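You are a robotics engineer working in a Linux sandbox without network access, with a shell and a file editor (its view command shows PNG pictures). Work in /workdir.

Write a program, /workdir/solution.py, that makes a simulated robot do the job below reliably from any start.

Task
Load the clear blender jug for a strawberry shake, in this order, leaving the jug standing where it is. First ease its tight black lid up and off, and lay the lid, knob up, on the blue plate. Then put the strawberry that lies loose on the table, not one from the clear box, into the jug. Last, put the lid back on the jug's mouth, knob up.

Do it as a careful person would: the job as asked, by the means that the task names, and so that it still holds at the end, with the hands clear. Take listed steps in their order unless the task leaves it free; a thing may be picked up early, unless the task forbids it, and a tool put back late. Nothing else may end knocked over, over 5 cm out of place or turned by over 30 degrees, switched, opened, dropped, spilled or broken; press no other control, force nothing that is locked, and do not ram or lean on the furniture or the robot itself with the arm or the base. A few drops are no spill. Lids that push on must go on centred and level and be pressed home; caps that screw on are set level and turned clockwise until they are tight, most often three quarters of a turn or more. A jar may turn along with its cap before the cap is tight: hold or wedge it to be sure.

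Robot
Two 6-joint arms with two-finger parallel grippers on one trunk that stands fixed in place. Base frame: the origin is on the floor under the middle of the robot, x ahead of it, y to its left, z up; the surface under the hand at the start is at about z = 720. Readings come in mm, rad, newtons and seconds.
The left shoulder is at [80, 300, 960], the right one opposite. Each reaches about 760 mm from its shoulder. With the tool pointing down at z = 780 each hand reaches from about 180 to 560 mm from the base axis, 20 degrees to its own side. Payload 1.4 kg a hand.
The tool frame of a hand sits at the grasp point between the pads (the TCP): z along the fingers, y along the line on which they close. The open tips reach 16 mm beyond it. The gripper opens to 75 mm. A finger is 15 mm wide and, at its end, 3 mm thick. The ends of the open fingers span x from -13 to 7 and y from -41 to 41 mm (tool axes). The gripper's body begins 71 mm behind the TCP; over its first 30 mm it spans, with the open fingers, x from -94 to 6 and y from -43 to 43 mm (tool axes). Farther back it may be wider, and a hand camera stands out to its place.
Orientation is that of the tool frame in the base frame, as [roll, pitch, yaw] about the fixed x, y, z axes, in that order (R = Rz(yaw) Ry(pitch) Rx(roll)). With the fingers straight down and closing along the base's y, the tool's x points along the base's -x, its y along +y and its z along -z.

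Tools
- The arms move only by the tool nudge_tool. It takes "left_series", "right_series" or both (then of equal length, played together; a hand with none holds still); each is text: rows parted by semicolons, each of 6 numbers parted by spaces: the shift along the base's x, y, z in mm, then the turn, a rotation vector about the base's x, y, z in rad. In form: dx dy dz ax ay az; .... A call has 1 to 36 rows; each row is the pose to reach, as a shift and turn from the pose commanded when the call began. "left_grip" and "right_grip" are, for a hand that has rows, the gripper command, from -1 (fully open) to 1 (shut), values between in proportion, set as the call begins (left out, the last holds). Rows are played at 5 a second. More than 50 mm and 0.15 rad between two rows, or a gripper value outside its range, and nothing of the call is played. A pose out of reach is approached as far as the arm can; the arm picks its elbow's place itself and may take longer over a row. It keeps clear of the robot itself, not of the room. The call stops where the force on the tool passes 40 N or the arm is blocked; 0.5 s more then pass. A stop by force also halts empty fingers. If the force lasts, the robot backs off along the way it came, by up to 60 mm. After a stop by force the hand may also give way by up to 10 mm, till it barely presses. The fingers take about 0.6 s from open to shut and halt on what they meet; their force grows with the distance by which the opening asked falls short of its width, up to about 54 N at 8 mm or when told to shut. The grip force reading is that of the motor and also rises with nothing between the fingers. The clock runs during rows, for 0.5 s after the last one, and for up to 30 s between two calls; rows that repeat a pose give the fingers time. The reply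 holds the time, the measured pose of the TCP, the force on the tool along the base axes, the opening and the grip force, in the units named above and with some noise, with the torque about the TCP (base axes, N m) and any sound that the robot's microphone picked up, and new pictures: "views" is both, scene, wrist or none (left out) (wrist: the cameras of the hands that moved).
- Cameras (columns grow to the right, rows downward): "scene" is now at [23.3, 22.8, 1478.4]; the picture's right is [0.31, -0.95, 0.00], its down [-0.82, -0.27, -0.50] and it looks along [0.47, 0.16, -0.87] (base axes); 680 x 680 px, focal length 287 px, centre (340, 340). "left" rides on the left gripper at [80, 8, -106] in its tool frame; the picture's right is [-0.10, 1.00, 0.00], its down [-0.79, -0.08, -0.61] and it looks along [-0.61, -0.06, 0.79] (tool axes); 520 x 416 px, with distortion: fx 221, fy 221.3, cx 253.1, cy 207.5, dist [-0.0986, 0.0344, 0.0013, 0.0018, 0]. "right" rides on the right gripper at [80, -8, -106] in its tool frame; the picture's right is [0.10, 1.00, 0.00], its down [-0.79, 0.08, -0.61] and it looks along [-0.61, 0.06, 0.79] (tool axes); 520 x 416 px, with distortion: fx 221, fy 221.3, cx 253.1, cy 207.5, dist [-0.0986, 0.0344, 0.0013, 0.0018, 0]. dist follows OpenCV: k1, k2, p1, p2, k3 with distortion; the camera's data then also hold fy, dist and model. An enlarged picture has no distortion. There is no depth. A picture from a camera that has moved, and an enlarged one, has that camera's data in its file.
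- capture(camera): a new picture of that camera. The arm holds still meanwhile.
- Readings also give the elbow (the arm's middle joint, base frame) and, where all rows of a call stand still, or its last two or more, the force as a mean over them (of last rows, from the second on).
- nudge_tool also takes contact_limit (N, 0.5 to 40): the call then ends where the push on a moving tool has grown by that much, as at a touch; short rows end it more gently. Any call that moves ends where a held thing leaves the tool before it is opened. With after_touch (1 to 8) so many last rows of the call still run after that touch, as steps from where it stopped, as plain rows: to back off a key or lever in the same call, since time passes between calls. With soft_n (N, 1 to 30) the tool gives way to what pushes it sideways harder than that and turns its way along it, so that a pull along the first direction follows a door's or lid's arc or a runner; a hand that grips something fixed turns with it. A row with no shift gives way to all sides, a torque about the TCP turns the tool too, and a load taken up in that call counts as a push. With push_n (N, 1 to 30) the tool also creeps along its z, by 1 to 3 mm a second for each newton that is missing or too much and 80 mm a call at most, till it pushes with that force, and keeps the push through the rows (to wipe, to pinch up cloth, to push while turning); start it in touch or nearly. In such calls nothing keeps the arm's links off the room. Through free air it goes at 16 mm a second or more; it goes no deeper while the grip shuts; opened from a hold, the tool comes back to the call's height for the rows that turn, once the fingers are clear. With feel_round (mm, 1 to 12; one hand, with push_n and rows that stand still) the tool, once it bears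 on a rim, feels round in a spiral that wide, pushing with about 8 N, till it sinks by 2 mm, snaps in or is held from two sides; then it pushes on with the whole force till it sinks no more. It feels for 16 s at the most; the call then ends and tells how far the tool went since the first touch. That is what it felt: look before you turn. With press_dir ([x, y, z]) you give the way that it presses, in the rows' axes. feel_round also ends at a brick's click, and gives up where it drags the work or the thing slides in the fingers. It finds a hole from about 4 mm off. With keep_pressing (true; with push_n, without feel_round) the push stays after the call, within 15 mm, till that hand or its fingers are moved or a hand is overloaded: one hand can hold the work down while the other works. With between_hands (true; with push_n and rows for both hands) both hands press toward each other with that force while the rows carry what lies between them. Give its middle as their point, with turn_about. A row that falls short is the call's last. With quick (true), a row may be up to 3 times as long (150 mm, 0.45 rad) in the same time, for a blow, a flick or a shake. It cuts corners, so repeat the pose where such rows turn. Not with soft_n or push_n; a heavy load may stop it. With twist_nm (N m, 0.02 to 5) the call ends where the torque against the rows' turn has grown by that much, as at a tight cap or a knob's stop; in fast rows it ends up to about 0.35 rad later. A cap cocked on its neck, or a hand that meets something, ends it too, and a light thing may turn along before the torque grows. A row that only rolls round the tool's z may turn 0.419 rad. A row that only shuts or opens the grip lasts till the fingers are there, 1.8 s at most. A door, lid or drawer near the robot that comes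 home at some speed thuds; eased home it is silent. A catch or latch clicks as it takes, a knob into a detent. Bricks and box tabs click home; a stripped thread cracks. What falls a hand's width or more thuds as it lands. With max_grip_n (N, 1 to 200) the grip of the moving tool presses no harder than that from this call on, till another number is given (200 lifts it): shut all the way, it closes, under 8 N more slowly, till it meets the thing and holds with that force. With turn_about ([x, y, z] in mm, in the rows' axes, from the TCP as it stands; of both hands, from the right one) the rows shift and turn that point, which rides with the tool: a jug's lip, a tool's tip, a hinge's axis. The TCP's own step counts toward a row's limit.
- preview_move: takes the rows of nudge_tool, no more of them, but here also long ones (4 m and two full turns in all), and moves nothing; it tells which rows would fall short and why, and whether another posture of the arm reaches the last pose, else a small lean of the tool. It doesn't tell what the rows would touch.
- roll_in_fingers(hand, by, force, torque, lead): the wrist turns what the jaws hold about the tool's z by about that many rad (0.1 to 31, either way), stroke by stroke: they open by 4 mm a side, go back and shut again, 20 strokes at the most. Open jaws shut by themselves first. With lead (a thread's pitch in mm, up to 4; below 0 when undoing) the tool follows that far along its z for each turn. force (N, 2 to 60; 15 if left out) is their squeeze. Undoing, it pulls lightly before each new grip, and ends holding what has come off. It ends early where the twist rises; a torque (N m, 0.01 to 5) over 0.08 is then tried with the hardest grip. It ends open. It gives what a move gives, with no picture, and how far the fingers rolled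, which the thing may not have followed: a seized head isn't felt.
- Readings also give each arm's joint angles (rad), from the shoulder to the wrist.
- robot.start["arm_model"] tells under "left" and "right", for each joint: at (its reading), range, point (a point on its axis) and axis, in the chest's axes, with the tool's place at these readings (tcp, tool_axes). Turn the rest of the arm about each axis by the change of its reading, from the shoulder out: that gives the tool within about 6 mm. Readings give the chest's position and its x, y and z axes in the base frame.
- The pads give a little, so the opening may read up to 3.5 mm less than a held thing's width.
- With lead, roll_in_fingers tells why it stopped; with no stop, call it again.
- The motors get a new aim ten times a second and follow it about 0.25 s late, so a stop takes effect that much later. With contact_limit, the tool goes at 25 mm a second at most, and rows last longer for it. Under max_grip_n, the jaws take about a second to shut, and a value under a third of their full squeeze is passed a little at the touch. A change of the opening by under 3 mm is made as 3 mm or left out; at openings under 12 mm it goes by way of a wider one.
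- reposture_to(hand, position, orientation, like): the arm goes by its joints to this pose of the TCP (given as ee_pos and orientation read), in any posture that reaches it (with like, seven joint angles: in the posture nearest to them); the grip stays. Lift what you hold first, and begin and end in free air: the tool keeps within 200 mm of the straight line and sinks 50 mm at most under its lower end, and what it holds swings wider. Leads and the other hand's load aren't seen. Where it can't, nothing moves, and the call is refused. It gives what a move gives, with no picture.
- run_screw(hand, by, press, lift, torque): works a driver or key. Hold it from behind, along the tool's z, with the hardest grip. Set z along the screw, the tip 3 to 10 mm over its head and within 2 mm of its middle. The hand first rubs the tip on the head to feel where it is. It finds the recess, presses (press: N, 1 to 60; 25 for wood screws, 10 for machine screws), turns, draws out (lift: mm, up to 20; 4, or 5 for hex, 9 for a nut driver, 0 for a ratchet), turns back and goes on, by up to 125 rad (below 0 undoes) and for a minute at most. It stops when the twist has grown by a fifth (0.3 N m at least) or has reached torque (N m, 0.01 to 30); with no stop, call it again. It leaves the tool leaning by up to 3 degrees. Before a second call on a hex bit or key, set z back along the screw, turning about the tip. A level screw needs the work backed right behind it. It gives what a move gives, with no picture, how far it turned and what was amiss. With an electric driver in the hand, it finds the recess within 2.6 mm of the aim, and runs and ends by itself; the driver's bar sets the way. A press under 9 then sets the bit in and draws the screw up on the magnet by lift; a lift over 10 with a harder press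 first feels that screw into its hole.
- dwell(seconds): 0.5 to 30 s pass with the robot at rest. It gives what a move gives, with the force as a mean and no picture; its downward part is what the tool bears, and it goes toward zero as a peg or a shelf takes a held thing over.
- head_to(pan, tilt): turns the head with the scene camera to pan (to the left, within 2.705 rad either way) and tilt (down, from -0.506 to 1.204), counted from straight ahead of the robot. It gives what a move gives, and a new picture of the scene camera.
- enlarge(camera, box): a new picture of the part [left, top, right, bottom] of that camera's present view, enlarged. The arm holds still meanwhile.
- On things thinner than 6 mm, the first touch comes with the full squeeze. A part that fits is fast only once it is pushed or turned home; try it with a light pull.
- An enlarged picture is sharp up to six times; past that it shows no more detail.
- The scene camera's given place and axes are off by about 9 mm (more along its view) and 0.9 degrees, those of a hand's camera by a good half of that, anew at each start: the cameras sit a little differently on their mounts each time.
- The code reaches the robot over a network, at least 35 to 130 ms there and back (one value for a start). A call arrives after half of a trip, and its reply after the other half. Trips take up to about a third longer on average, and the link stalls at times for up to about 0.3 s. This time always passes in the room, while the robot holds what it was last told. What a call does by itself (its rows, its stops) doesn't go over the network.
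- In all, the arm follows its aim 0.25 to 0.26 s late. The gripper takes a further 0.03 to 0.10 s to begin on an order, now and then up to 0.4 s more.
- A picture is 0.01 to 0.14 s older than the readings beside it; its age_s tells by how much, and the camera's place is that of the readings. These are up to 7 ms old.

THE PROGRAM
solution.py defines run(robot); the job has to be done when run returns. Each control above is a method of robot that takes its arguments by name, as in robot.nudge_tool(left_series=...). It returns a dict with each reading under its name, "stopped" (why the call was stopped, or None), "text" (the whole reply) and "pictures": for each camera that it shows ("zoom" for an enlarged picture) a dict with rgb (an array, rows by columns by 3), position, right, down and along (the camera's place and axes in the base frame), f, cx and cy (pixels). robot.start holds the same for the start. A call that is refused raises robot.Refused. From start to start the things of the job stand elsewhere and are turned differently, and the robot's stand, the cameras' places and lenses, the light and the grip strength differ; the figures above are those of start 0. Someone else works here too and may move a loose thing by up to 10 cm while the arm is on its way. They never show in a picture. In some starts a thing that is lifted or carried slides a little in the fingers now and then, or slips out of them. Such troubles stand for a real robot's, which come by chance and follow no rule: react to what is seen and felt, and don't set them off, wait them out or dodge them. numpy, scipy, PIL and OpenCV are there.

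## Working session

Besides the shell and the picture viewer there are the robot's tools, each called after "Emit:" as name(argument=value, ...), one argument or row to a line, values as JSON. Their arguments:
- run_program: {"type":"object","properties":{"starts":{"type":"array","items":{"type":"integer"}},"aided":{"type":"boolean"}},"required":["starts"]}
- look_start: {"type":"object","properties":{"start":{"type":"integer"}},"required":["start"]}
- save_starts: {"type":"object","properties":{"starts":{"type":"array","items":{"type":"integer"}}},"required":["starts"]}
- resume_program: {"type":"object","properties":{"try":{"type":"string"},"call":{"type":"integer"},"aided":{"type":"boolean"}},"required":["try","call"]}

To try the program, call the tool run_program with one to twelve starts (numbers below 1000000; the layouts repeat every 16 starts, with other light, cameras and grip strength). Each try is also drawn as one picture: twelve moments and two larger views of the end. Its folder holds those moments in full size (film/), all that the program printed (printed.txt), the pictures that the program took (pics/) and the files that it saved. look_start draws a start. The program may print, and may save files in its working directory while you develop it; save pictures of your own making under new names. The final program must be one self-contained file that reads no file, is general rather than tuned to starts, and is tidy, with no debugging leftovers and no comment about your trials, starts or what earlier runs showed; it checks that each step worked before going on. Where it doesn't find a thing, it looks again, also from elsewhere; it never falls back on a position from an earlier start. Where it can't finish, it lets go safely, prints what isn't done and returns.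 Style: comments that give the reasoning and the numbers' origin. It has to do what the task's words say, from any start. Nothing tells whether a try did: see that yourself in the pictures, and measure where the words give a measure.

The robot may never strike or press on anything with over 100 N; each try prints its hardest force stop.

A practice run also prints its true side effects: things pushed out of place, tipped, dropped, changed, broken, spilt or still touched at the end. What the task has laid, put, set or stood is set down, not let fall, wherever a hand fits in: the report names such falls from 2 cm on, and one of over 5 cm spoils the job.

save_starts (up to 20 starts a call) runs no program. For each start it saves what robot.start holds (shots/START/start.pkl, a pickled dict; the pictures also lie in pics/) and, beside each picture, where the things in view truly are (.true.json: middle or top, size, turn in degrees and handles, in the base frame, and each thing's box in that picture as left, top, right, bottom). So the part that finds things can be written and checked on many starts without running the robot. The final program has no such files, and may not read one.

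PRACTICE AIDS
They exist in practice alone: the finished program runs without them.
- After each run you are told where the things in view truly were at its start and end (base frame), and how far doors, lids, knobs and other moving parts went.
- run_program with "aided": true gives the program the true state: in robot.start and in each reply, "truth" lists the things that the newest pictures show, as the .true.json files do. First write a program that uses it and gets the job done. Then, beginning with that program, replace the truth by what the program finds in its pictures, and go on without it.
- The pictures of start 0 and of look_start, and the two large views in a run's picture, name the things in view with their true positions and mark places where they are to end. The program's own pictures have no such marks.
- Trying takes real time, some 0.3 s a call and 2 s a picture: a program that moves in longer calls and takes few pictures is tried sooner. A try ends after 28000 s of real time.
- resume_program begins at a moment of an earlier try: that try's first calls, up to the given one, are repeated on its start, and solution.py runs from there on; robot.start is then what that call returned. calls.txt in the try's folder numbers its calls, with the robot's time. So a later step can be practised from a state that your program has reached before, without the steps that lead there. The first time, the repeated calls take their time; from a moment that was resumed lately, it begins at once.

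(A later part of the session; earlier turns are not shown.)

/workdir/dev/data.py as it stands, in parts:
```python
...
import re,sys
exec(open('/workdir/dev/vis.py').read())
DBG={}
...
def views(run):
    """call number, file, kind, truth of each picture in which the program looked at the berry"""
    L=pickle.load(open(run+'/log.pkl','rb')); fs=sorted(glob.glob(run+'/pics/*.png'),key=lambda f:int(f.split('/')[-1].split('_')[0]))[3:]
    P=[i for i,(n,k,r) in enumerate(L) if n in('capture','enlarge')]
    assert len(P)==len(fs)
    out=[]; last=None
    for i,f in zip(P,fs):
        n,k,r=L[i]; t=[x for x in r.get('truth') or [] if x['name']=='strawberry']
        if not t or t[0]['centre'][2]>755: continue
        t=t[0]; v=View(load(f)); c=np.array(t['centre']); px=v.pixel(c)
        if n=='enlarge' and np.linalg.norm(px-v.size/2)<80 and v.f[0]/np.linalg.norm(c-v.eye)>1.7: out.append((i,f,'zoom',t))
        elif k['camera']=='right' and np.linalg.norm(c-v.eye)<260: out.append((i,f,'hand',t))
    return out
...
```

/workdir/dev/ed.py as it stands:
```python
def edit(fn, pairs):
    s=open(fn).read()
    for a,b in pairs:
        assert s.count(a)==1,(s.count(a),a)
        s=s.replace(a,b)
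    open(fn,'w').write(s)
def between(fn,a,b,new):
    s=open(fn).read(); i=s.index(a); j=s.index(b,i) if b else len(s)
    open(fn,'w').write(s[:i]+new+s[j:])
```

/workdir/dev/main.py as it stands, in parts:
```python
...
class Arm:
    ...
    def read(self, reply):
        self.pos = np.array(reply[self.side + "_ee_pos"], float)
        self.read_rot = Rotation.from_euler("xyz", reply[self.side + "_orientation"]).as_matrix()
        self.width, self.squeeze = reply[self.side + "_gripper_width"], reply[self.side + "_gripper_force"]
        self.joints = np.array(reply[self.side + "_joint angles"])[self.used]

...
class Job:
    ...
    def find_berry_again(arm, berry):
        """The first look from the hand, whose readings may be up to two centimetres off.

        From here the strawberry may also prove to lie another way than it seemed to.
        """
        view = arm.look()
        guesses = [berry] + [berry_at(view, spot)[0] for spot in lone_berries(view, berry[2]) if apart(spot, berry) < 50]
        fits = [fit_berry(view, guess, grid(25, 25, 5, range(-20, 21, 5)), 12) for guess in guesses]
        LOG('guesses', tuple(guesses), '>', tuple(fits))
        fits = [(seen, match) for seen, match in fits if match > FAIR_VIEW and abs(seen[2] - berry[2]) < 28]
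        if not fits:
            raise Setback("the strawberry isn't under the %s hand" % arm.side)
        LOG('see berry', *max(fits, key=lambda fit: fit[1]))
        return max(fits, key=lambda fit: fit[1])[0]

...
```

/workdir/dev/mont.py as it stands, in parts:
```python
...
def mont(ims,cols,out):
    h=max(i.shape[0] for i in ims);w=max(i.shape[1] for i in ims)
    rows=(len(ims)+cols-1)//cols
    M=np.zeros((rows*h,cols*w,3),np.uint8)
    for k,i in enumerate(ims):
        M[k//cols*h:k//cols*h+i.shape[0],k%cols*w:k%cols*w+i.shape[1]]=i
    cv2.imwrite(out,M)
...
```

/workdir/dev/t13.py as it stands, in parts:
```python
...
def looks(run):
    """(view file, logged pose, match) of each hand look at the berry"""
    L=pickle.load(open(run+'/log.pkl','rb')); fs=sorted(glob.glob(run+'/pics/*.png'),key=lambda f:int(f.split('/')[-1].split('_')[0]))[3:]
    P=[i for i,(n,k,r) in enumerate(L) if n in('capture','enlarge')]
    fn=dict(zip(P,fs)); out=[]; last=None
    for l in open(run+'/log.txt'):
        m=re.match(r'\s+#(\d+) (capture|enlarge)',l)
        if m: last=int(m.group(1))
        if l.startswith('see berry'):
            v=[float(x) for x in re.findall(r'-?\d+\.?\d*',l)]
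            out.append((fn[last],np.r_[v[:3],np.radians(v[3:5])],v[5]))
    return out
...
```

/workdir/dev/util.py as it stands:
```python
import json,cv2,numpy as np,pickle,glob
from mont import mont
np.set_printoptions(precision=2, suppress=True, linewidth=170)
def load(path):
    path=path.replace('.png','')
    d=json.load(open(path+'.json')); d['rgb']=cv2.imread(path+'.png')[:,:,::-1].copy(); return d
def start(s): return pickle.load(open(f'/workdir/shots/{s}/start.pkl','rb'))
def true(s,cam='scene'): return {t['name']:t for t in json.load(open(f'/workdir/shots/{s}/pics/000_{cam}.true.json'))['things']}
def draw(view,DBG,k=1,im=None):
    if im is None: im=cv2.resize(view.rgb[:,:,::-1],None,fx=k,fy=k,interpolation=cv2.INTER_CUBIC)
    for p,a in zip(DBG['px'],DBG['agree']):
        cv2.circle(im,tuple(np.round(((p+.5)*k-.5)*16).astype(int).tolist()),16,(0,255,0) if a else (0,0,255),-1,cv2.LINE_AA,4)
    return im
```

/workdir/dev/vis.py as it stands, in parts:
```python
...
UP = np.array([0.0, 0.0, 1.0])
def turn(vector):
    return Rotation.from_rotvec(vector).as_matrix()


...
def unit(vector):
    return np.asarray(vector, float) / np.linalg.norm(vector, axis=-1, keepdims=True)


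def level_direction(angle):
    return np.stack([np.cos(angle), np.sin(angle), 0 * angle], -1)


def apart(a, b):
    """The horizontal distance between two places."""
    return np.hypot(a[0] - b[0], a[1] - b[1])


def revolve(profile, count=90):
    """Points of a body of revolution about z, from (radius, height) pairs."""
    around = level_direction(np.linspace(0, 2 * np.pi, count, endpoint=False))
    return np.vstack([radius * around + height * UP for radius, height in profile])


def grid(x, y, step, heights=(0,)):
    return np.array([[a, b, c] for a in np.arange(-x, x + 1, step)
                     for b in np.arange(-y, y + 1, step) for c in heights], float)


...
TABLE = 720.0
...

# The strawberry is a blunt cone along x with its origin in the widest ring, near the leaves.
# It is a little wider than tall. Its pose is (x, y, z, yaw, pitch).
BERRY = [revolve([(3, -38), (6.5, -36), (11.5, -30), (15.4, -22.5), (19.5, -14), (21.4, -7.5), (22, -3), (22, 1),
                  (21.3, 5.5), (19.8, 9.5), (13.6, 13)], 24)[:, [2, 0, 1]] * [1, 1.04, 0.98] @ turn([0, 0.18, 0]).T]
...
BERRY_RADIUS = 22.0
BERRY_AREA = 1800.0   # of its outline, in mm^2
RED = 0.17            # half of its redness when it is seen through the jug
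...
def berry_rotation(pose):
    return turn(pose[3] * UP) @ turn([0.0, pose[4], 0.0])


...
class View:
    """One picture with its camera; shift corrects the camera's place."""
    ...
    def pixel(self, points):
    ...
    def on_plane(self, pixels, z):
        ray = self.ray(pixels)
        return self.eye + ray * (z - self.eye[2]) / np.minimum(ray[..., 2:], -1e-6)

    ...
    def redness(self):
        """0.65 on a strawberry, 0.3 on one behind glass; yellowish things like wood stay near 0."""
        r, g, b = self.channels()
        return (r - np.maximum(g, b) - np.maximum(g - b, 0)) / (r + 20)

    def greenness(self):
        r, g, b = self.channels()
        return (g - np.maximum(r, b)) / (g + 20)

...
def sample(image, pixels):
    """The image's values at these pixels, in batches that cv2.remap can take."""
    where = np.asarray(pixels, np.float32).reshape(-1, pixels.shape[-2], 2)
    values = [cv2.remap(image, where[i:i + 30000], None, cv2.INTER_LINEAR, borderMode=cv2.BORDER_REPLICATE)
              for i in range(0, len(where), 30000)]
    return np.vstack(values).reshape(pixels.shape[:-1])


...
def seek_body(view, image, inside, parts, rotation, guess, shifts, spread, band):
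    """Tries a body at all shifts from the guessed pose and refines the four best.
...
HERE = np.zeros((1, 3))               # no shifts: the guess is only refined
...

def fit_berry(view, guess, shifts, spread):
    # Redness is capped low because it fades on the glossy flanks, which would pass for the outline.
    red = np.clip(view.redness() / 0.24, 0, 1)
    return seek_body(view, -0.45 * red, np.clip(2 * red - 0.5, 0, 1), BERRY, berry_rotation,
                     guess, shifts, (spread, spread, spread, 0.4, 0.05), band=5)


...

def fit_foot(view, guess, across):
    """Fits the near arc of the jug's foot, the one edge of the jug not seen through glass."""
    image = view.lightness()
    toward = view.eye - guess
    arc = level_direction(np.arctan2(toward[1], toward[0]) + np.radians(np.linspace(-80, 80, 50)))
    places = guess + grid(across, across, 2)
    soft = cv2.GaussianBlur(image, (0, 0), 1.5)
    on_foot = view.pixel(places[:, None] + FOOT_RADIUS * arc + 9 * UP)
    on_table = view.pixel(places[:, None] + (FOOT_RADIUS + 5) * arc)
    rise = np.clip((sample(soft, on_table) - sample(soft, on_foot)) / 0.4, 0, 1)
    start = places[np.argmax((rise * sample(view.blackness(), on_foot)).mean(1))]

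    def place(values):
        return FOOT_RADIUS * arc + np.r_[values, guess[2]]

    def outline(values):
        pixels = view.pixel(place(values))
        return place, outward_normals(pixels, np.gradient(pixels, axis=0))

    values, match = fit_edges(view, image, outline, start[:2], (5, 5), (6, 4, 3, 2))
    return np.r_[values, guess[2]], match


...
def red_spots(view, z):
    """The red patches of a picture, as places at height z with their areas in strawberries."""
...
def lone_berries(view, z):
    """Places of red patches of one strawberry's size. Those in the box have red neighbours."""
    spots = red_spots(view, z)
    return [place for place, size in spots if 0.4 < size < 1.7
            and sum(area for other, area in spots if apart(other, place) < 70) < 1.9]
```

View /tmp/m.png

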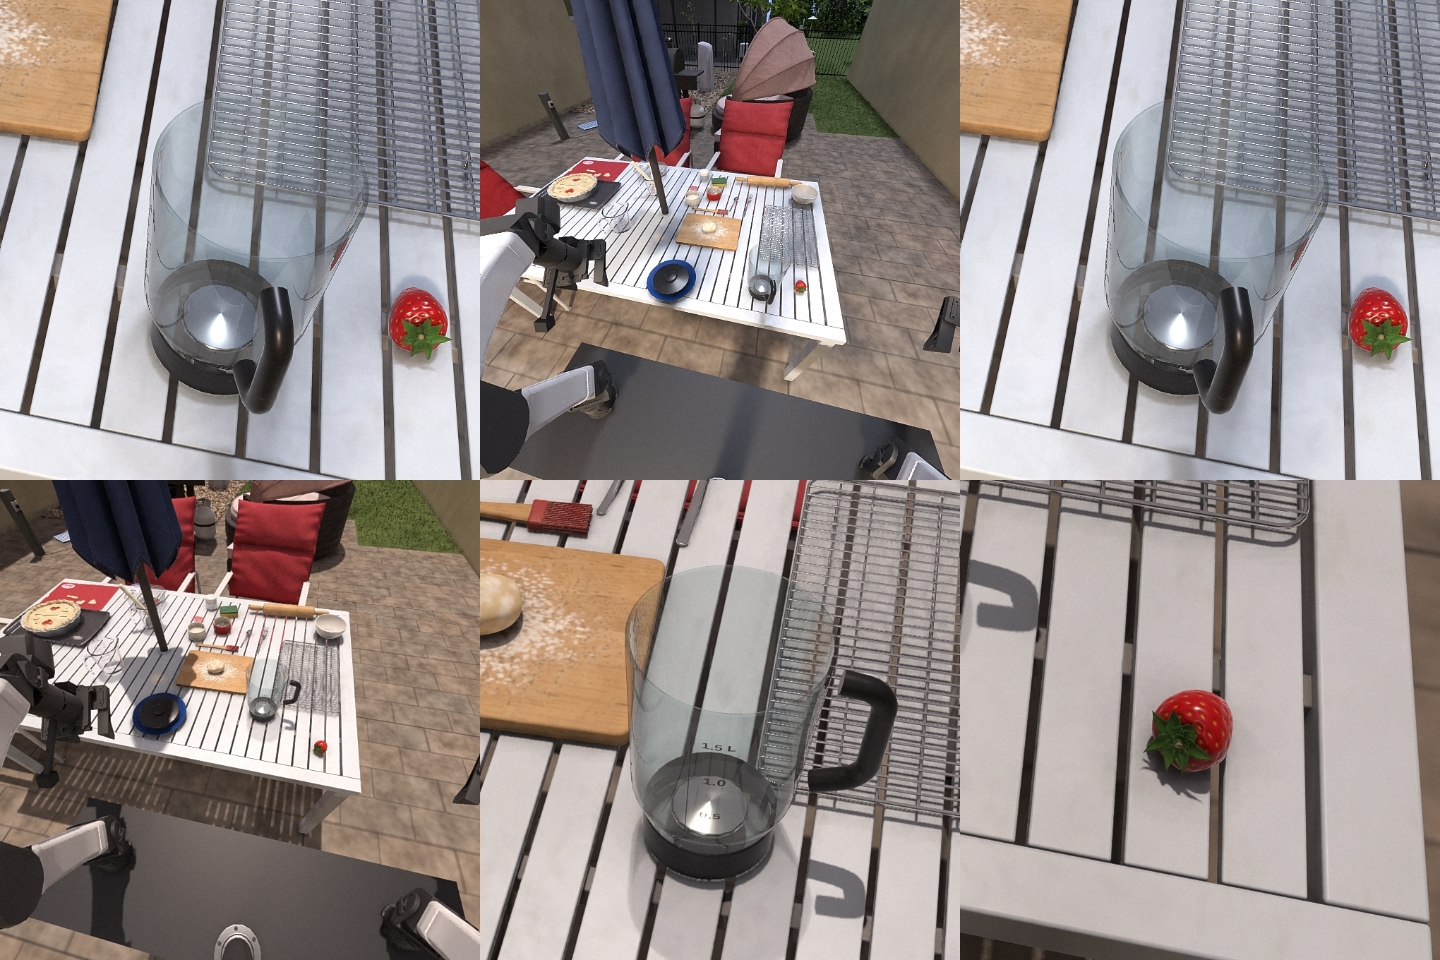

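```bash
cd /workdir/dev; python3 data.py; cat > newberry.py <<'EOF'
from data import *
BERRY_PITCHES=(0.0,-0.75,1.45)
CROWN=revolve([(17,16)],12)[:,[2,0,1]]@turn([0,0.18,0]).T
def ring_height(pitch): return -(BERRY[0]@turn([0,pitch,0]).T)[:,2].min()
W=0.25
def berry_ways(view,spot,ways):
    places=spot+grid(48,48,1)
    pixels=view.pixel(places)
    red,leaves=sample(view.redness(),pixels)>RED,sample(view.greenness(),pixels)>0.08
    def hidden_by(points):
        cells=(view.on_plane(view.pixel(points),spot[2])-places[0])[:,1::-1]
        hull=cv2.convexHull(np.round(16*cells).astype(np.int32))
        return cv2.fillConvexPoly(np.zeros((97,97),np.uint8),hull,1,shift=4).ravel()>0
    out=[]
    for angles in ways:
        place,rot=spot,berry_rotation(np.r_[spot,angles])
        body=hidden_by(place+BERRY[0]@rot.T)
        for _ in range(3):
            place=place+places[red].mean(0)-places[body&~leaves].mean(0)
            body=hidden_by(place+BERRY[0]@rot.T)
        crown=hidden_by(place+CROWN@rot.T)
        if (CROWN.mean(0)@rot.T)@(view.eye-place)<0: crown&=~body
        overlap=np.sum(body&red)/np.sum(body&~leaves|red)
        fit=2*np.sum(leaves&crown)/(leaves.sum()+crown.sum()+200)
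        out.append((overlap+W*fit,np.r_[place,angles],overlap,fit))
    return out
WAYS=list(product(np.radians(np.arange(0,360,6)),BERRY_PITCHES))
if __name__=='__main__':
    print([ring_height(p) for p in BERRY_PITCHES])
    D=pickle.load(open('rolled.pkl','rb')); seen={}; ims=[]
    import time
    for s,i,f,kind,t in D:
        v=View(load(f)); c=np.array(t['centre'])
        key=(s,kind,tuple(np.round(c/12)),t['tilt']//10,round(np.linalg.norm(v.eye-c)/50),tuple(np.round(unit(v.eye-c)[:2]*2)))
        if key in seen: continue
        seen[key]=1
        sp=[x for x in red_spots(v,742) if x[1]>0.2]
        spot,size=min(sp,key=lambda x:apart(x[0],c)); t0=time.time()
        o=berry_ways(v,spot,WAYS); sc=np.array([x[0] for x in o]).reshape(-1,3); b=max(o,key=lambda x:x[0])
        print(s,i,kind,'d%.0f'%np.linalg.norm(v.eye-c),'t%d'%t['tilt'],'size %.2f'%size,'| pitch %.0f dyaw %.0f ov %.2f crown %.2f'%(np.degrees(b[1][4]),(np.degrees(b[1][3])-t['yaw']+180)%360-180,b[2],b[3]),sc.max(0),(sc.argmax(0)*6-t['yaw']+180)%360-180,'%.2fs'%(time.time()-t0))
EOF
python3 newberry.py
```

```text
251 24
[np.float64(21.521415897101278), np.float64(25.67718545209785), np.float64(13.765829347931389)]
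41 69 hand d210 t0 size 1.04 | pitch 0 dyaw -3 ov 0.95 crown 0.18 [0.99 0.89 0.87] [ -3. 117. 159.] 0.16s
41 73 hand d162 t0 size 0.96 | pitch 0 dyaw -3 ov 0.93 crown 0.42 [1.03 0.9  0.9 ] [ -3. 111. 171.] 0.17s
41 100 hand d197 t54 size 0.56 | pitch -43 dyaw 1 ov 0.75 crown 0.55 [0.74 0.89 0.66] [ 7.  1. 43.] 0.16s
41 116 hand d201 t54 size 0.63 | pitch -43 dyaw 19 ov 0.80 crown 0.52 [0.76 0.93 0.8 ] [ 1. 19.  7.] 0.15s
43 66 zoom d950 t0 size 1.00 | pitch 0 dyaw 4 ov 0.93 crown 0.28 [1.   0.84 0.79] [  4. 130. -74.] 0.17s
43 69 hand d201 t0 size 0.98 | pitch 0 dyaw -2 ov 0.91 crown 0.01 [0.91 0.9  0.86] [ -2. 100.  64.] 0.16s
43 73 hand d167 t0 size 0.87 | pitch 0 dyaw 4 ov 0.87 crown 0.33 [0.95 0.88 0.81] [ 4. 88. 46.] 0.17s
43 97 zoom d949 t95 size 0.62 | pitch -43 dyaw 17 ov 0.77 crown 0.55 [0.83 0.91 0.79] [ 17.  17. -49.] 0.15s
44 67 zoom d937 t0 size 1.03 | pitch 0 dyaw -2 ov 0.96 crown 0.26 [1.02 0.84 0.79] [-2. 16. 82.] 0.16s
44 70 hand d199 t0 size 1.22 | pitch 0 dyaw -2 ov 0.90 crown 0.00 [0.9  0.82 0.79] [-2. -8. 22.] 0.16s
44 74 hand d155 t0 size 1.16 | pitch 0 dyaw -2 ov 0.92 crown 0.00 [0.92 0.85 0.88] [-2. -8. 40.] 0.16s
44 100 zoom d964 t89 size 0.86 | pitch -43 dyaw 16 ov 0.87 crown 0.45 [0.94 0.98 0.78] [-8. 16. 82.] 0.16s
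44 103 hand d186 t89 size 1.11 | pitch 0 dyaw 10 ov 0.91 crown 0.00 [0.91 0.88 0.85] [ 10.  16. 154.] 0.17s
44 105 hand d158 t89 size 1.12 | pitch 83 dyaw 112 ov 0.88 crown 0.00 [0.85 0.86 0.88] [ 10.  16. 112.] 0.18s
44 109 hand d137 t89 size 1.09 | pitch -43 dyaw 22 ov 0.95 crown 0.00 [0.88 0.95 0.9 ] [ 10.  22. 106.] 0.19s
44 144 zoom d956 t89 size 0.88 | pitch -43 dyaw 16 ov 0.88 crown 0.40 [0.98 0.98 0.8 ] [-20.  16.  94.] 0.16s
44 147 hand d199 t89 size 1.06 | pitch 0 dyaw 10 ov 0.93 crown 0.00 [0.93 0.89 0.85] [ 10.  22. -44.] 0.16s
44 149 hand d173 t89 size 1.09 | pitch 0 dyaw 10 ov 0.90 crown 0.00 [0.9  0.9  0.85] [ 10.  22. 118.] 0.17s
44 153 hand d139 t89 size 1.08 | pitch -43 dyaw 22 ov 0.91 crown 0.00 [0.86 0.91 0.89] [ 10.  22. 106.] 0.18s
44 186 zoom d915 t54 size 1.00 | pitch 0 dyaw -33 ov 0.94 crown 0.38 [1.04 1.02 0.84] [-33.  -3.  75.] 0.16s
44 189 hand d207 t54 size 1.09 | pitch 0 dyaw -9 ov 0.94 crown 0.00 [0.94 0.91 0.82] [-9. -9. 81.] 0.15s
44 193 hand d171 t54 size 1.10 | pitch 0 dyaw -9 ov 0.93 crown 0.00 [0.93 0.89 0.85] [  -9.   -3. -117.] 0.16s
44 359 zoom d908 t54 size 0.98 | pitch 0 dyaw -32 ov 0.94 crown 0.39 [1.04 1.02 0.83] [-32.  -2.  52.] 0.16s
44 362 hand d210 t54 size 1.08 | pitch 0 dyaw -8 ov 0.94 crown 0.00 [0.94 0.92 0.83] [-8. -8. 52.] 0.17s
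44 366 hand d172 t54 size 1.10 | pitch 0 dyaw -8 ov 0.92 crown 0.00 [0.92 0.89 0.84] [ -8.  -8. -92.] 0.16s
44 446 zoom d909 t40 size 1.04 | pitch 0 dyaw -21 ov 0.95 crown 0.21 [1.   0.96 0.82] [-21.   9.  81.] 0.16s
44 449 hand d207 t40 size 1.16 | pitch 0 dyaw -3 ov 0.93 crown 0.00 [0.93 0.86 0.8 ] [ -3.   3. -63.] 0.16s
44 451 hand d184 t40 size 1.17 | pitch 0 dyaw -3 ov 0.91 crown 0.00 [0.91 0.85 0.83] [ -3.  -9. -57.] 0.16s
44 453 hand d162 t40 size 1.13 | pitch 0 dyaw -9 ov 0.91 crown 0.00 [0.91 0.86 0.86] [ -9.   3. -57.] 0.16s
46 67 zoom d945 t0 size 1.08 | pitch 0 dyaw 1 ov 0.93 crown 0.12 [0.96 0.85 0.77] [  1. -29. -95.] 0.17s
46 70 hand d205 t0 size 1.08 | pitch 0 dyaw -11 ov 0.95 crown 0.09 [0.97 0.89 0.84] [ -11.  103. -167.] 0.15s
46 74 hand d159 t0 size 0.97 | pitch 0 dyaw -5 ov 0.91 crown 0.25 [0.98 0.9  0.86] [ -5. 109.  67.] 0.16s
46 110 zoom d948 t36 size 0.94 | pitch 0 dyaw 30 ov 0.93 crown 0.38 [1.03 1.02 0.82] [ 30.   0. -54.] 0.16s
46 113 hand d208 t36 size 0.74 | pitch -43 dyaw -6 ov 0.83 crown 0.46 [0.81 0.95 0.82] [-12.  -6.  36.] 0.15s
46 115 hand d150 t36 size 0.65 | pitch -43 dyaw -6 ov 0.83 crown 0.56 [0.73 0.97 0.81] [-18.  -6.  36.] 0.15s
46 133 zoom d942 t54 size 0.86 | pitch -43 dyaw 8 ov 0.89 crown 0.49 [0.95 1.02 0.81] [ 38.   8. -64.] 0.16s
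46 136 hand d207 t54 size 0.68 | pitch -43 dyaw -4 ov 0.78 crown 0.52 [0.77 0.91 0.78] [-4. -4. 74.] 0.14s
46 141 hand d213 t54 size 0.66 | pitch -43 dyaw 14 ov 0.80 crown 0.56 [0.74 0.94 0.8 ] [ 2. 14. 14.] 0.14s
49 70 hand d153 t0 size 0.73 | pitch -43 dyaw -158 ov 0.82 crown 0.00 [0.74 0.82 0.66] [  -2. -158.  -98.] 0.16s
49 72 hand d134 t0 size 0.62 | pitch -43 dyaw -74 ov 0.72 crown 0.00 [0.64 0.72 0.57] [  4. -74. -92.] 0.17s
49 74 hand d123 t0 size 0.49 | pitch -43 dyaw -86 ov 0.71 crown 0.00 [0.61 0.71 0.6 ] [ -2. -86. -98.] 0.18s
49 101 hand d166 t54 size 0.82 | pitch -43 dyaw -15 ov 0.83 crown 0.00 [0.79 0.83 0.75] [   3.  -15. -111.] 0.16s
49 107 hand d132 t54 size 0.48 | pitch -43 dyaw -81 ov 0.70 crown 0.00 [0.6  0.7  0.59] [  3. -81. -87.] 0.18s
49 113 hand d124 t54 size 0.50 | pitch -43 dyaw -81 ov 0.71 crown 0.00 [0.61 0.71 0.6 ] [  9. -81. -87.] 0.18s
49 207 hand d174 t89 size 0.83 | pitch -43 dyaw 7 ov 0.82 crown 0.00 [0.77 0.82 0.81] [ 13.   7. -89.] 0.15s
49 332 hand d120 t89 size 0.57 | pitch -43 dyaw 109 ov 0.69 crown 0.00 [0.62 0.69 0.57] [-143.  109.  121.] 0.18s
49 518 hand d125 t89 size 0.68 | pitch -43 dyaw 145 ov 0.72 crown 0.00 [0.68 0.72 0.55] [ 19. 145. 127.] 0.17s
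49 537 hand d177 t89 size 0.84 | pitch -43 dyaw 19 ov 0.82 crown 0.00 [0.78 0.82 0.82] [  7.  19. -89.] 0.15s
50 65 zoom d913 t0 size 1.04 | pitch 0 dyaw -3 ov 0.95 crown 0.13 [0.98 0.84 0.79] [  -3. -129.   69.] 0.16s
50 68 hand d206 t0 size 1.08 | pitch 0 dyaw -3 ov 0.95 crown 0.00 [0.95 0.89 0.86] [-3. -3. 51.] 0.16s
50 72 hand d156 t0 size 0.98 | pitch 0 dyaw -3 ov 0.93 crown 0.00 [0.93 0.9  0.9 ] [  -3.  -15. -135.] 0.16s
50 100 zoom d911 t54 size 0.58 | pitch -43 dyaw -5 ov 0.81 crown 0.55 [0.82 0.95 0.82] [-11.  -5. 121.] 0.15s
50 116 hand d222 t54 size 0.95 | pitch -43 dyaw -5 ov 0.94 crown 0.00 [0.86 0.94 0.86] [-29.  -5.  67.] 0.16s
50 121 hand d223 t54 size 0.63 | pitch -43 dyaw -5 ov 0.72 crown 0.27 [0.71 0.79 0.71] [-5. -5. 73.] 0.15s
50 125 hand d165 t54 size 0.52 | pitch -43 dyaw -29 ov 0.66 crown 0.41 [0.63 0.77 0.58] [-11. -29.  67.] 0.15s
50 268 zoom d874 t83 size 0.93 | pitch 83 dyaw 57 ov 0.98 crown 0.00 [0.89 0.95 0.98] [-177.   -3.   57.] 0.16s
50 271 hand d214 t83 size 0.85 | pitch -43 dyaw 27 ov 0.92 crown 0.00 [0.79 0.92 0.9 ] [-21.  27.  69.] 0.16s
50 275 hand d158 t83 size 0.82 | pitch -43 dyaw 39 ov 0.86 crown 0.00 [0.78 0.86 0.77] [  9.  39. -21.] 0.16s
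50 335 zoom d870 t83 size 0.93 | pitch 83 dyaw 55 ov 0.97 crown 0.00 [0.89 0.95 0.97] [-179.   13.   55.] 0.16s
50 338 hand d213 t83 size 0.85 | pitch -43 dyaw 13 ov 0.92 crown 0.00 [0.79 0.92 0.9 ] [13. 13. 79.] 0.15s
50 342 hand d159 t83 size 0.82 | pitch -43 dyaw 43 ov 0.86 crown 0.00 [0.78 0.86 0.78] [ 7. 43. 67.] 0.15s
```

```bash
cd /workdir/dev; cat > t14.py <<'EOF'
import newberry
from newberry import *
def hand_views(run):
    L=pickle.load(open(run+'/log.pkl','rb')); t=open(run+'/log.txt').read()
    fs=sorted(glob.glob(run+'/pics/*.png'),key=lambda f:int(f.split('/')[-1].split('_')[0]))[3:]
    F=dict(zip([i for i,(n,k,r) in enumerate(L) if n in('capture','enlarge')],fs))
    A=lambda x:np.array(x.split(),float)
    g=re.search(r'gauge right \[(.*?)\] \[(.*?)\] (\S+)',t); bend=turn(np.radians(A(g.group(2)))); droop=A(g.group(1))[2]/np.sin(np.radians(float(g.group(3))))
    shift=-A(re.search(r'camera right \[(.*?)\]',t).group(1)); last=None
    for l in t.split('\n'):
        m=re.match(r'\s+#(\d+) (capture|enlarge)',l)
        if m: last=int(m.group(1))
        if l.startswith('see berry'):
            v=[float(x) for x in re.findall(r'-?\d+\.?\d*',l)]
            r=[r for n,k,r in L[:last] if 'right_ee_pos' in r][-1]
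            pos=np.array(r['right_ee_pos']); rr=Rotation.from_euler('xyz',r['right_orientation']).as_matrix(); rot=rr@bend
            view=View(load(F[last]),rr@shift); c=rot@rr.T; view.eye=pos+c@(view.eye-pos); view.axes=view.axes@c.T
            hd=level_direction(np.arctan2(pos[1]+300,pos[0]-80))
            tr=[x for x in L[last][2].get('truth') or [] if x['name']=='strawberry']
            yield last,view,pos,rot,TABLE+2+droop*rot[:,2]@hd,np.r_[v[:3],np.radians(v[3:5])],v[5],tr[0] if tr else None
if __name__=='__main__':
  for run in sorted(glob.glob('../runs/047_*')):
    o=[]
    for n,(i,view,pos,rot,table,b,m,tr) in enumerate(hand_views(run)):
        if n>5 or (n and np.linalg.norm(pos-b[:3])>70): break
        z=table+21.5
        spot=min([x for x in red_spots(view,z) if x[1]>0.2],key=lambda x:apart(x[0],b))[0]
        if n==0: r=max(berry_ways(view,spot,[w for w in WAYS if w[1]==0]),key=lambda x:x[0]); ang=r[1][3:]
        r=berry_ways(view,spot,[ang])[0]
        e,mm=seek_body(view,-0.45*np.clip(view.redness()/0.24,0,1),np.clip(2*np.clip(view.redness()/0.24,0,1)-0.5,0,1),BERRY,berry_rotation,r[1],HERE,(4,4,0.1,0.4,0.05),band=5)
        ax=level_direction(b[3]); F=lambda d:'%.1f,%.1f'%(d[:2]@ax[:2],np.cross(ax,d)[2])
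        o.append('dz%.0f reg(%s)%.2f edge(%s)%.2f'%(z-b[2],F(r[1][:3]-b[:3]),r[2],F(e[:3]-b[:3]),mm))
    print(run[-2:],' | '.join(o))
EOF
python3 t14.py
```

```text
41 dz-1 reg(-0.2,-0.3)0.94 edge(-0.5,0.0)0.93 | dz-1 reg(-1.1,-0.3)0.92 edge(-0.7,-0.1)0.80 | dz0 reg(-0.2,-0.3)0.90 edge(0.1,-0.1)0.79 | dz1 reg(0.6,-0.3)0.89 edge(0.6,0.0)0.81
42 dz-7 reg(2.8,0.3)0.95 edge(1.5,0.4)0.81 | dz-3 reg(1.5,0.2)0.96 edge(0.7,0.2)0.83 | dz-0 reg(-0.1,0.1)0.95 edge(-0.0,0.1)0.90 | dz-1 reg(0.7,0.1)0.95 edge(0.4,0.0)0.90
43 dz-5 reg(-4.6,-0.5)0.92 edge(-4.4,0.2)0.61 | dz-6 reg(-6.1,-0.7)0.90 edge(-4.9,-0.0)0.50 | dz-4 reg(-5.9,-0.7)0.89 edge(-2.9,0.1)0.57 | dz-2 reg(-5.3,-0.6)0.87 edge(-2.1,0.0)0.62
44 dz-6 reg(2.6,-0.1)0.95 edge(1.2,0.6)0.71
45 dz-7 reg(3.0,0.0)0.96 edge(1.7,0.6)0.79 | dz-5 reg(2.6,0.1)0.97 edge(1.6,0.7)0.76 | dz-2 reg(1.5,-0.1)0.97 edge(0.9,0.4)0.79 | dz-2 reg(1.7,-0.2)0.97 edge(1.3,0.2)0.85
46 dz-4 reg(-2.8,-1.0)0.95 edge(-3.5,-0.4)0.82 | dz1 reg(1.1,-0.5)0.93 edge(0.8,-0.2)0.80 | dz4 reg(3.8,-0.5)0.90 edge(3.8,-0.4)0.76 | dz-0 reg(-0.1,-0.4)0.89 edge(0.1,-0.0)0.69 | dz-0 reg(-0.4,-0.3)0.89 edge(0.2,0.0)0.67 | dz2 reg(0.7,-0.1)0.87 edge(1.0,0.0)0.64
47 dz-2 reg(-2.0,0.1)0.93 edge(-1.2,0.0)0.80 | dz-1 reg(-1.9,-0.0)0.92 edge(-0.5,-0.0)0.76 | dz0 reg(-0.8,0.0)0.90 edge(0.1,-0.0)0.76 | dz1 reg(-0.3,0.1)0.88 edge(0.8,0.0)0.79
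49 dz-4 reg(5.0,0.3)0.95 edge(3.8,1.2)0.75 | dz-3 reg(5.8,0.1)0.96 edge(4.7,0.7)0.75 | dz-0 reg(3.5,2.8)0.96 edge(2.0,0.7)0.67 | dz-1 reg(9.3,4.6)0.92 edge(8.9,1.7)0.50
50 dz-10 reg(3.7,0.5)0.93 edge(1.9,1.2)0.74 | dz-7 reg(3.2,0.6)0.94 edge(1.9,0.5)0.74 | dz-4 reg(2.7,1.0)0.97 edge(2.2,1.0)0.88 | dz-1 reg(0.8,0.3)0.95 edge(0.6,0.3)0.88 | dz-1 reg(0.7,0.2)0.95 edge(0.3,0.2)0.90
51 dz-4 reg(2.9,-0.0)0.96 edge(1.8,0.4)0.80 | dz-3 reg(2.7,-0.1)0.97 edge(1.8,0.3)0.80 | dz-2 reg(1.9,-0.2)0.96 edge(1.4,0.2)0.80 | dz-2 reg(2.0,-0.2)0.96 edge(2.2,-0.1)0.78
52 dz-3 reg(-1.4,0.3)0.95 edge(-1.6,0.1)0.89 | dz-4 reg(-3.5,-0.0)0.92 edge(-2.5,-0.1)0.68 | dz-3 reg(-3.9,-0.3)0.91 edge(-2.6,-0.3)0.71 | dz-4 reg(-3.7,0.1)0.90 edge(-2.0,-0.1)0.71 | dz-2 reg(-3.0,0.1)0.90 edge(-1.5,0.0)0.71
55 dz-8 reg(3.8,0.6)0.95 edge(2.3,0.7)0.79 | dz-7 reg(4.2,0.5)0.96 edge(2.9,0.4)0.74 | dz-4 reg(2.8,-0.0)0.97 edge(2.5,-0.5)0.65 | dz-2 reg(1.7,-0.0)0.96 edge(1.5,-0.3)0.78
```

```bash
cd /workdir; python3 - <<'EOF'
import sys; sys.path.insert(0,'dev')
from ed import *
between('dev/vis.py','# The strawberry is a blunt cone','BERRY_AREA =','''# The strawberry is a blunt cone along x with its origin in the widest ring, near its crown of
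# leaves. It is a little wider than tall. Its pose is (x, y, z, yaw, pitch).
BERRY_AXES = np.eye(3)[[1, 2, 0]] * [1, 1.04, 0.98] @ turn([0, 0.18, 0]).T
BERRY = revolve([(3, -38), (6.5, -36), (11.5, -30), (15.4, -22.5), (19.5, -14), (21.4, -7.5), (22, -3), (22, 1),
                 (21.3, 5.5), (19.8, 9.5), (13.6, 13)], 24) @ BERRY_AXES
CROWN = revolve([(17, 16)], 12) @ BERRY_AXES
# It rests with its tip raised or, once it has been nudged or has fallen, on its flank or its crown.
BERRY_WAYS = list(product(np.radians(np.arange(0, 360, 6)), (0.0, -0.65, 1.4)))
BERRY_RADIUS = 21.5
''')
between('dev/vis.py','def fit_berry(','def fit_foot(','''def fit_berry(view, spot, ways=BERRY_WAYS):
    """Lays the strawberry's outline over the red patch near spot in each of these ways (yaw, pitch).

    Returns for each way the pose, its overlap with the patch (0 to 1) and a score. The outline
    is almost a triangle and fits tolerably three ways round, so the leaves have a say in that.
    """
    redness, cells, middle = view.redness(), grid(45, 45, 1)[:, :2], spot
    for _ in range(3):   # a window square to the line of sight moves onto the patch
        sight, distance = unit(middle - view.eye), np.linalg.norm(middle - view.eye)
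        across = unit(np.cross(sight, view.axes[1]))
        axes = np.array([across, np.cross(sight, across)])
        pixels = view.pixel(middle + cells @ axes)
        red = sample(redness, pixels) > RED
        middle = middle + cells[red].sum(0) / max(red.sum(), 1) @ axes
    leaves = sample(view.greenness(), pixels) > 0.08
    if red.sum() < 0.2 * BERRY_AREA:
        return np.zeros((len(ways), 5)), np.zeros(len(ways)), np.zeros(len(ways))

    def hidden_by(points):
        rays = points - view.eye
        corners = (rays @ axes.T * distance / (rays @ sight)[:, None] - cells[0])[:, ::-1]
        hull = cv2.convexHull(np.round(16 * corners).astype(np.int32))
        return cv2.fillConvexPoly(np.zeros((91, 91), np.uint8), hull, 1, shift=4).ravel() > 0

    # Its distance follows from the spot's height, good to 2.5 mm, and from its size, good to 3 %.
    trust_in_size = 1 / (1 + (0.03 * distance * sight[2] / 2.5) ** 2)
    poses, overlaps, scores = [], [], []
    for way in ways:
        rot = berry_rotation(np.r_[spot, way])
        body, crown, place = BERRY @ rot.T, CROWN @ rot.T, middle
        drop = (body[:, 2].min() + BERRY_RADIUS) * UP   # rests it on the table, BERRY_RADIUS under the pose
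        for _ in range(3):
            covered = hidden_by(place + body - drop) & ~leaves
            ray = place + (cells[red].mean(0) - cells[covered].mean(0)) @ axes - view.eye
            by_height, by_size = (spot[2] - view.eye[2]) / ray[2], np.sqrt(covered.sum() / red.sum())
            place = view.eye + ray * (by_height + trust_in_size * (by_size - by_height))
        covered, leafy = hidden_by(place + body - drop), hidden_by(place + crown - drop)
        if crown.mean(0) @ sight > 0:   # the crown is on the far side
            leafy &= ~covered
        poses.append(np.r_[place, way])
        overlaps.append(np.sum(covered & red) / np.sum(covered & ~leaves | red))
        scores.append(overlaps[-1] + 0.5 * np.sum(leaves & leafy) / (leaves.sum() + leafy.sum() + 200))
    return np.array(poses), np.array(overlaps), np.array(scores)


''')
edit('dev/vis.py',[('0.4 < size < 1.7','0.3 < size < 1.7')])
EOF
cd dev; cat > t15.py <<'EOF'
from t14 import hand_views
from data import *
np.set_printoptions(precision=1)
for run in sorted(glob.glob('../runs/047_*'))+sorted(glob.glob('../runs/049_*')):
    o=[]; Z={i:(f,t) for i,f,kind,t in views(run) if kind=='zoom'} if '049_' in run else {}
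    last=None; done=set(); skip=False
    for n,(i,view,pos,rot,table,b,m,tr) in enumerate(hand_views(run)):
        first=pos[2]-table>88
        if '047_' in run and n and first: break
        spot=np.r_[b[:2],table+1+BERRY_RADIUS]
        if first:
            key=tr and (tuple(np.round(np.array(tr['centre'])/12)),tr['tilt']//10); skip=key in done; done.add(key)
            if skip: continue
            P,O,S=fit_berry(view,spot); zs=[j for j in Z if j<i]; hb=''
            if zs:
                f,t=Z[max(zs)]; _,O2,S2=fit_berry(View(load(f)),np.r_[t['centre'][:2],742.]); S=S+S2; k=np.argmax(S2); hb='head %.0f/%.0f/%.2f '%((np.degrees(P[k,3])-t['yaw']+180)%360-180,np.degrees(P[k,4]),O2[k])
            k=np.argmax(S); r=P[k]; ov=O[k]; last=r
            o.append('\n   #%d t%s %sdyaw %.0f pitch %.0f:'%(i,tr and tr['tilt'],hb,(np.degrees(r[3])-(tr['yaw'] if tr else np.degrees(b[3]))+180)%360-180,np.degrees(r[4])))
        elif skip or last is None: continue
        else:
            P,O,S=fit_berry(view,np.r_[last[:2],spot[2]],[last[3:]]); r=P[0]; ov=O[0]
        ax=level_direction(r[3]); F=lambda d:'%.1f,%.1f,%.1f'%(d[:2]@ax[:2],np.cross(ax,d)[2],d[2])
        o.append('(%s)%.2f'%(F(r[:3]-(b[:3] if '047_' in run else last[:3])),ov)); last=r
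    print(run[-11:],' '.join(o))
EOF
python3 t15.py 2>&1 | cut -c1-220
```

```text
047_start41 
   #68 tNone dyaw -1 pitch 0: (-0.4,-0.5,-0.7)0.94 (-1.7,-0.3,-1.7)0.92 (-2.4,-0.4,-1.4)0.90 (-2.7,-0.4,-1.6)0.89
047_start42 
   #69 tNone dyaw 2 pitch 0: (2.3,0.3,-5.9)0.95 (1.2,0.2,-2.0)0.96 (-0.1,0.3,-0.6)0.95 (0.8,0.2,-1.0)0.95
047_start43 
   #71 tNone dyaw 0 pitch 0: (-4.9,-0.6,-5.3)0.91 (-7.0,-0.9,-6.2)0.88 (-8.0,-0.9,-5.1)0.86 (-9.5,-1.1,-4.3)0.83
047_start44 
   #69 tNone dyaw -2 pitch 0: (1.8,-0.1,-4.9)0.96
047_start45 
   #70 tNone dyaw -2 pitch 0: (2.4,-0.0,-6.3)0.97 (2.0,0.1,-4.5)0.97 (1.1,-0.2,-1.9)0.96 (1.6,-0.1,-1.7)0.96
047_start46 
047_start47 
   #69 tNone dyaw 1 pitch 0: (-2.5,0.0,-2.3)0.92 (-3.1,0.0,-1.8)0.91 (-3.5,0.2,-1.9)0.89 (-4.9,0.2,-1.8)0.88
047_start49 
   #71 tNone dyaw 3 pitch 0: (3.4,0.7,-3.0)0.94 (4.3,0.3,-2.5)0.94 (4.1,1.7,-0.8)0.92 (-7.1,3.9,17.1)0.31
047_start50 
   #85 tNone dyaw 0 pitch 0: (3.1,0.5,-8.6)0.95 (2.5,0.4,-5.3)0.96 (2.1,0.8,-3.4)0.97 (0.8,0.4,-1.0)0.96 (0.6,0.3,-0.8)0.96
047_start51 
   #68 tNone dyaw -0 pitch 0: (2.2,-0.1,-3.3)0.96 (2.0,0.0,-2.7)0.97 (1.3,-0.1,-1.4)0.96 (1.4,-0.1,-1.3)0.96
047_start52 
   #69 tNone dyaw -4 pitch 0: (-1.0,-0.9,-2.4)0.95 (-3.9,-1.1,-4.2)0.91 (-4.2,-1.3,-3.9)0.90 (-4.8,-1.1,-4.5)0.89 (-4.9,-1.0,-3.6)0.88
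047_start55 
   #68 tNone dyaw 1 pitch 0: (3.0,0.6,-6.9)0.96 (3.1,0.3,-5.8)0.97 (1.9,0.0,-3.2)0.97 (1.2,0.2,-1.5)0.96
049_start41 
   #69 t0 dyaw -3 pitch 0: (0.0,0.0,0.0)0.94 (-0.4,1.8,-0.7)0.92 (-0.6,-0.2,-0.9)0.91 (-0.8,-0.6,-0.6)0.90 
   #111 t54 dyaw 1 pitch -37: (0.0,0.0,0.0)0.74 (0.9,-0.4,2.6)0.79
049_start43 
   #69 t0 head 4/0/0.93 dyaw -2 pitch 0: (0.0,0.0,0.0)0.91 (-0.6,0.1,-0.8)0.88 (-1.1,-0.0,-0.7)0.85 (-2.5,-1.0,-0.7)0.84
049_start44 
   #70 t0 head -2/0/0.95 dyaw -2 pitch 0: (0.0,0.0,0.0)0.96 (-1.7,0.5,-0.3)0.96 (0.0,0.3,-0.8)0.95 (0.3,0.6,-0.6)0.94 
   #103 t89 head 16/-37/0.89 dyaw 16 pitch -37: (0.0,0.0,0.0)0.92 (-2.8,0.8,-1.1)0.91 (-0.6,0.2,-1.2)0.89 (0.5,0.6,-0.9)0.89 (-0.4,0.4,-0.6)0.89 (-0.3,0.1,-0.6)0.88 (0.1,0.3,-0.3)0.88 
   #147 t89 head 16/-37/0.90 dyaw 16 pitch -37: (0.0,0.0,0.0)0.90 (-0.9,0.8,-0.8)0.91 (-0.2,0.0,-0.9)0.89 (1.1,0.5,-1.3)0.88 
   #189 t54 head -9/-37/0.95 dyaw -9 pitch -37: (0.0,0.0,0.0)0.93 (-1.4,-1.0,-0.1)0.92 (-0.4,0.2,-0.8)0.92 (0.1,0.3,-0.8)0.90 
   #362 t54 head -8/-37/0.95 dyaw -8 pitch -37: (0.0,0.0,0.0)0.93 (-1.2,-0.8,-0.2)0.92 (-1.1,0.1,-0.6)0.92 (0.1,0.2,-1.4)0.89 
   #449 t40 head -21/0/0.95 dyaw -9 pitch 0: (0.0,0.0,0.0)0.93 (-2.0,-1.7,0.0)0.94 (-1.8,0.2,-0.8)0.91 (0.0,0.4,-0.3)0.89
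049_start46 
   #70 t0 head -5/0/0.94 dyaw -5 pitch 0: (0.0,0.0,0.0)0.94 (1.1,-1.0,-0.9)0.93 (0.3,1.1,-1.5)0.89 (2.5,1.5,0.0)0.91 (1.9,1.3,-0.1)0.91 (-1.7,-0.6,-0.5)0.88 
   #113 t36 head 0/-37/0.94 dyaw 0 pitch -37: (0.0,0.0,0.0)0.82 (4.5,2.2,-3.4)0.81 (1.2,1.2,-0.4)0.81 (0.3,0.1,0.2)0.82 (1.9,1.0,0.7)0.82 (1.0,-0.2,0.1)0.84 (-11.3,-18.0,1.3)0.77 
   #141 t54 head 14/-37/0.89 dyaw 14 pitch -37: (0.0,0.0,0.0)0.78
049_start49 
   #70 t0 dyaw -2 pitch 0: (0.0,0.0,0.0)0.95 (0.6,1.0,-0.1)0.94 (5.5,0.9,-0.4)0.92 (-10.4,1.8,18.4)0.33 
   #101 t54 dyaw -15 pitch -37: (0.0,0.0,0.0)0.91 (-0.8,-2.2,-0.2)0.91 (-0.1,0.2,-1.2)0.91 (3.9,3.1,2.1)0.80 (0.5,-0.1,-1.4)0.85 (-0.4,-0.3,-0.0)0.87 (0.4,0.7,-0.2)0.87 
   #207 t89 dyaw 13 pitch -37: (0.0,0.0,0.0)0.88 (-1.0,1.3,-1.1)0.87 (-0.4,2.1,-1.1)0.86 (-0.6,2.0,-0.6)0.86 (0.3,-0.1,-0.2)0.86 (-0.0,-0.3,-0.0)0.86 (0.3,-0.3,-0.3)0.86
049_start50 
   #68 t0 head -3/0/0.94 dyaw -3 pitch 0: (0.0,-0.0,0.0)0.95 (-0.7,0.7,0.2)0.96 (-0.4,2.9,-0.9)0.97 (0.5,1.1,-0.9)0.96 (1.8,1.1,0.1)0.95 
   #116 t54 head -5/-37/0.81 dyaw -5 pitch -37: (0.0,-0.0,0.0)0.95 
   #271 t83 head 45/80/0.97 dyaw 45 pitch 80: (0.0,0.0,0.0)0.96 (-0.4,0.7,-0.2)0.96 (0.1,0.5,-1.3)0.94 (-0.3,0.8,-0.4)0.93 
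   #338 t83 head -137/80/0.96 dyaw 43 pitch 80: (0.0,0.0,0.0)0.97 (0.1,0.0,-0.3)0.95 (-0.1,0.7,-0.9)0.94 (-0.5,0.8,-1.4)0.91
```

```bash
cd /workdir/dev; python3 - <<'EOF'
from t14 import hand_views
from data import *
ims=[]
for run in ('../runs/047_start49','../runs/047_start43'):
    V=list(hand_views(run))
    for i,view,pos,rot,table,b,m,tr in V[2:4]:
        im=view.rgb[:,:,::-1].copy(); im2=im.copy(); im2[view.redness()>RED]=(255,0,255); im2[view.greenness()>0.08]=(0,255,0)
        ims.append(np.hstack([im[60:360,130:400],im2[60:360,130:400]]))
mont(ims,2,'/tmp/m.png')
EOF
```

```text
(no output)
```

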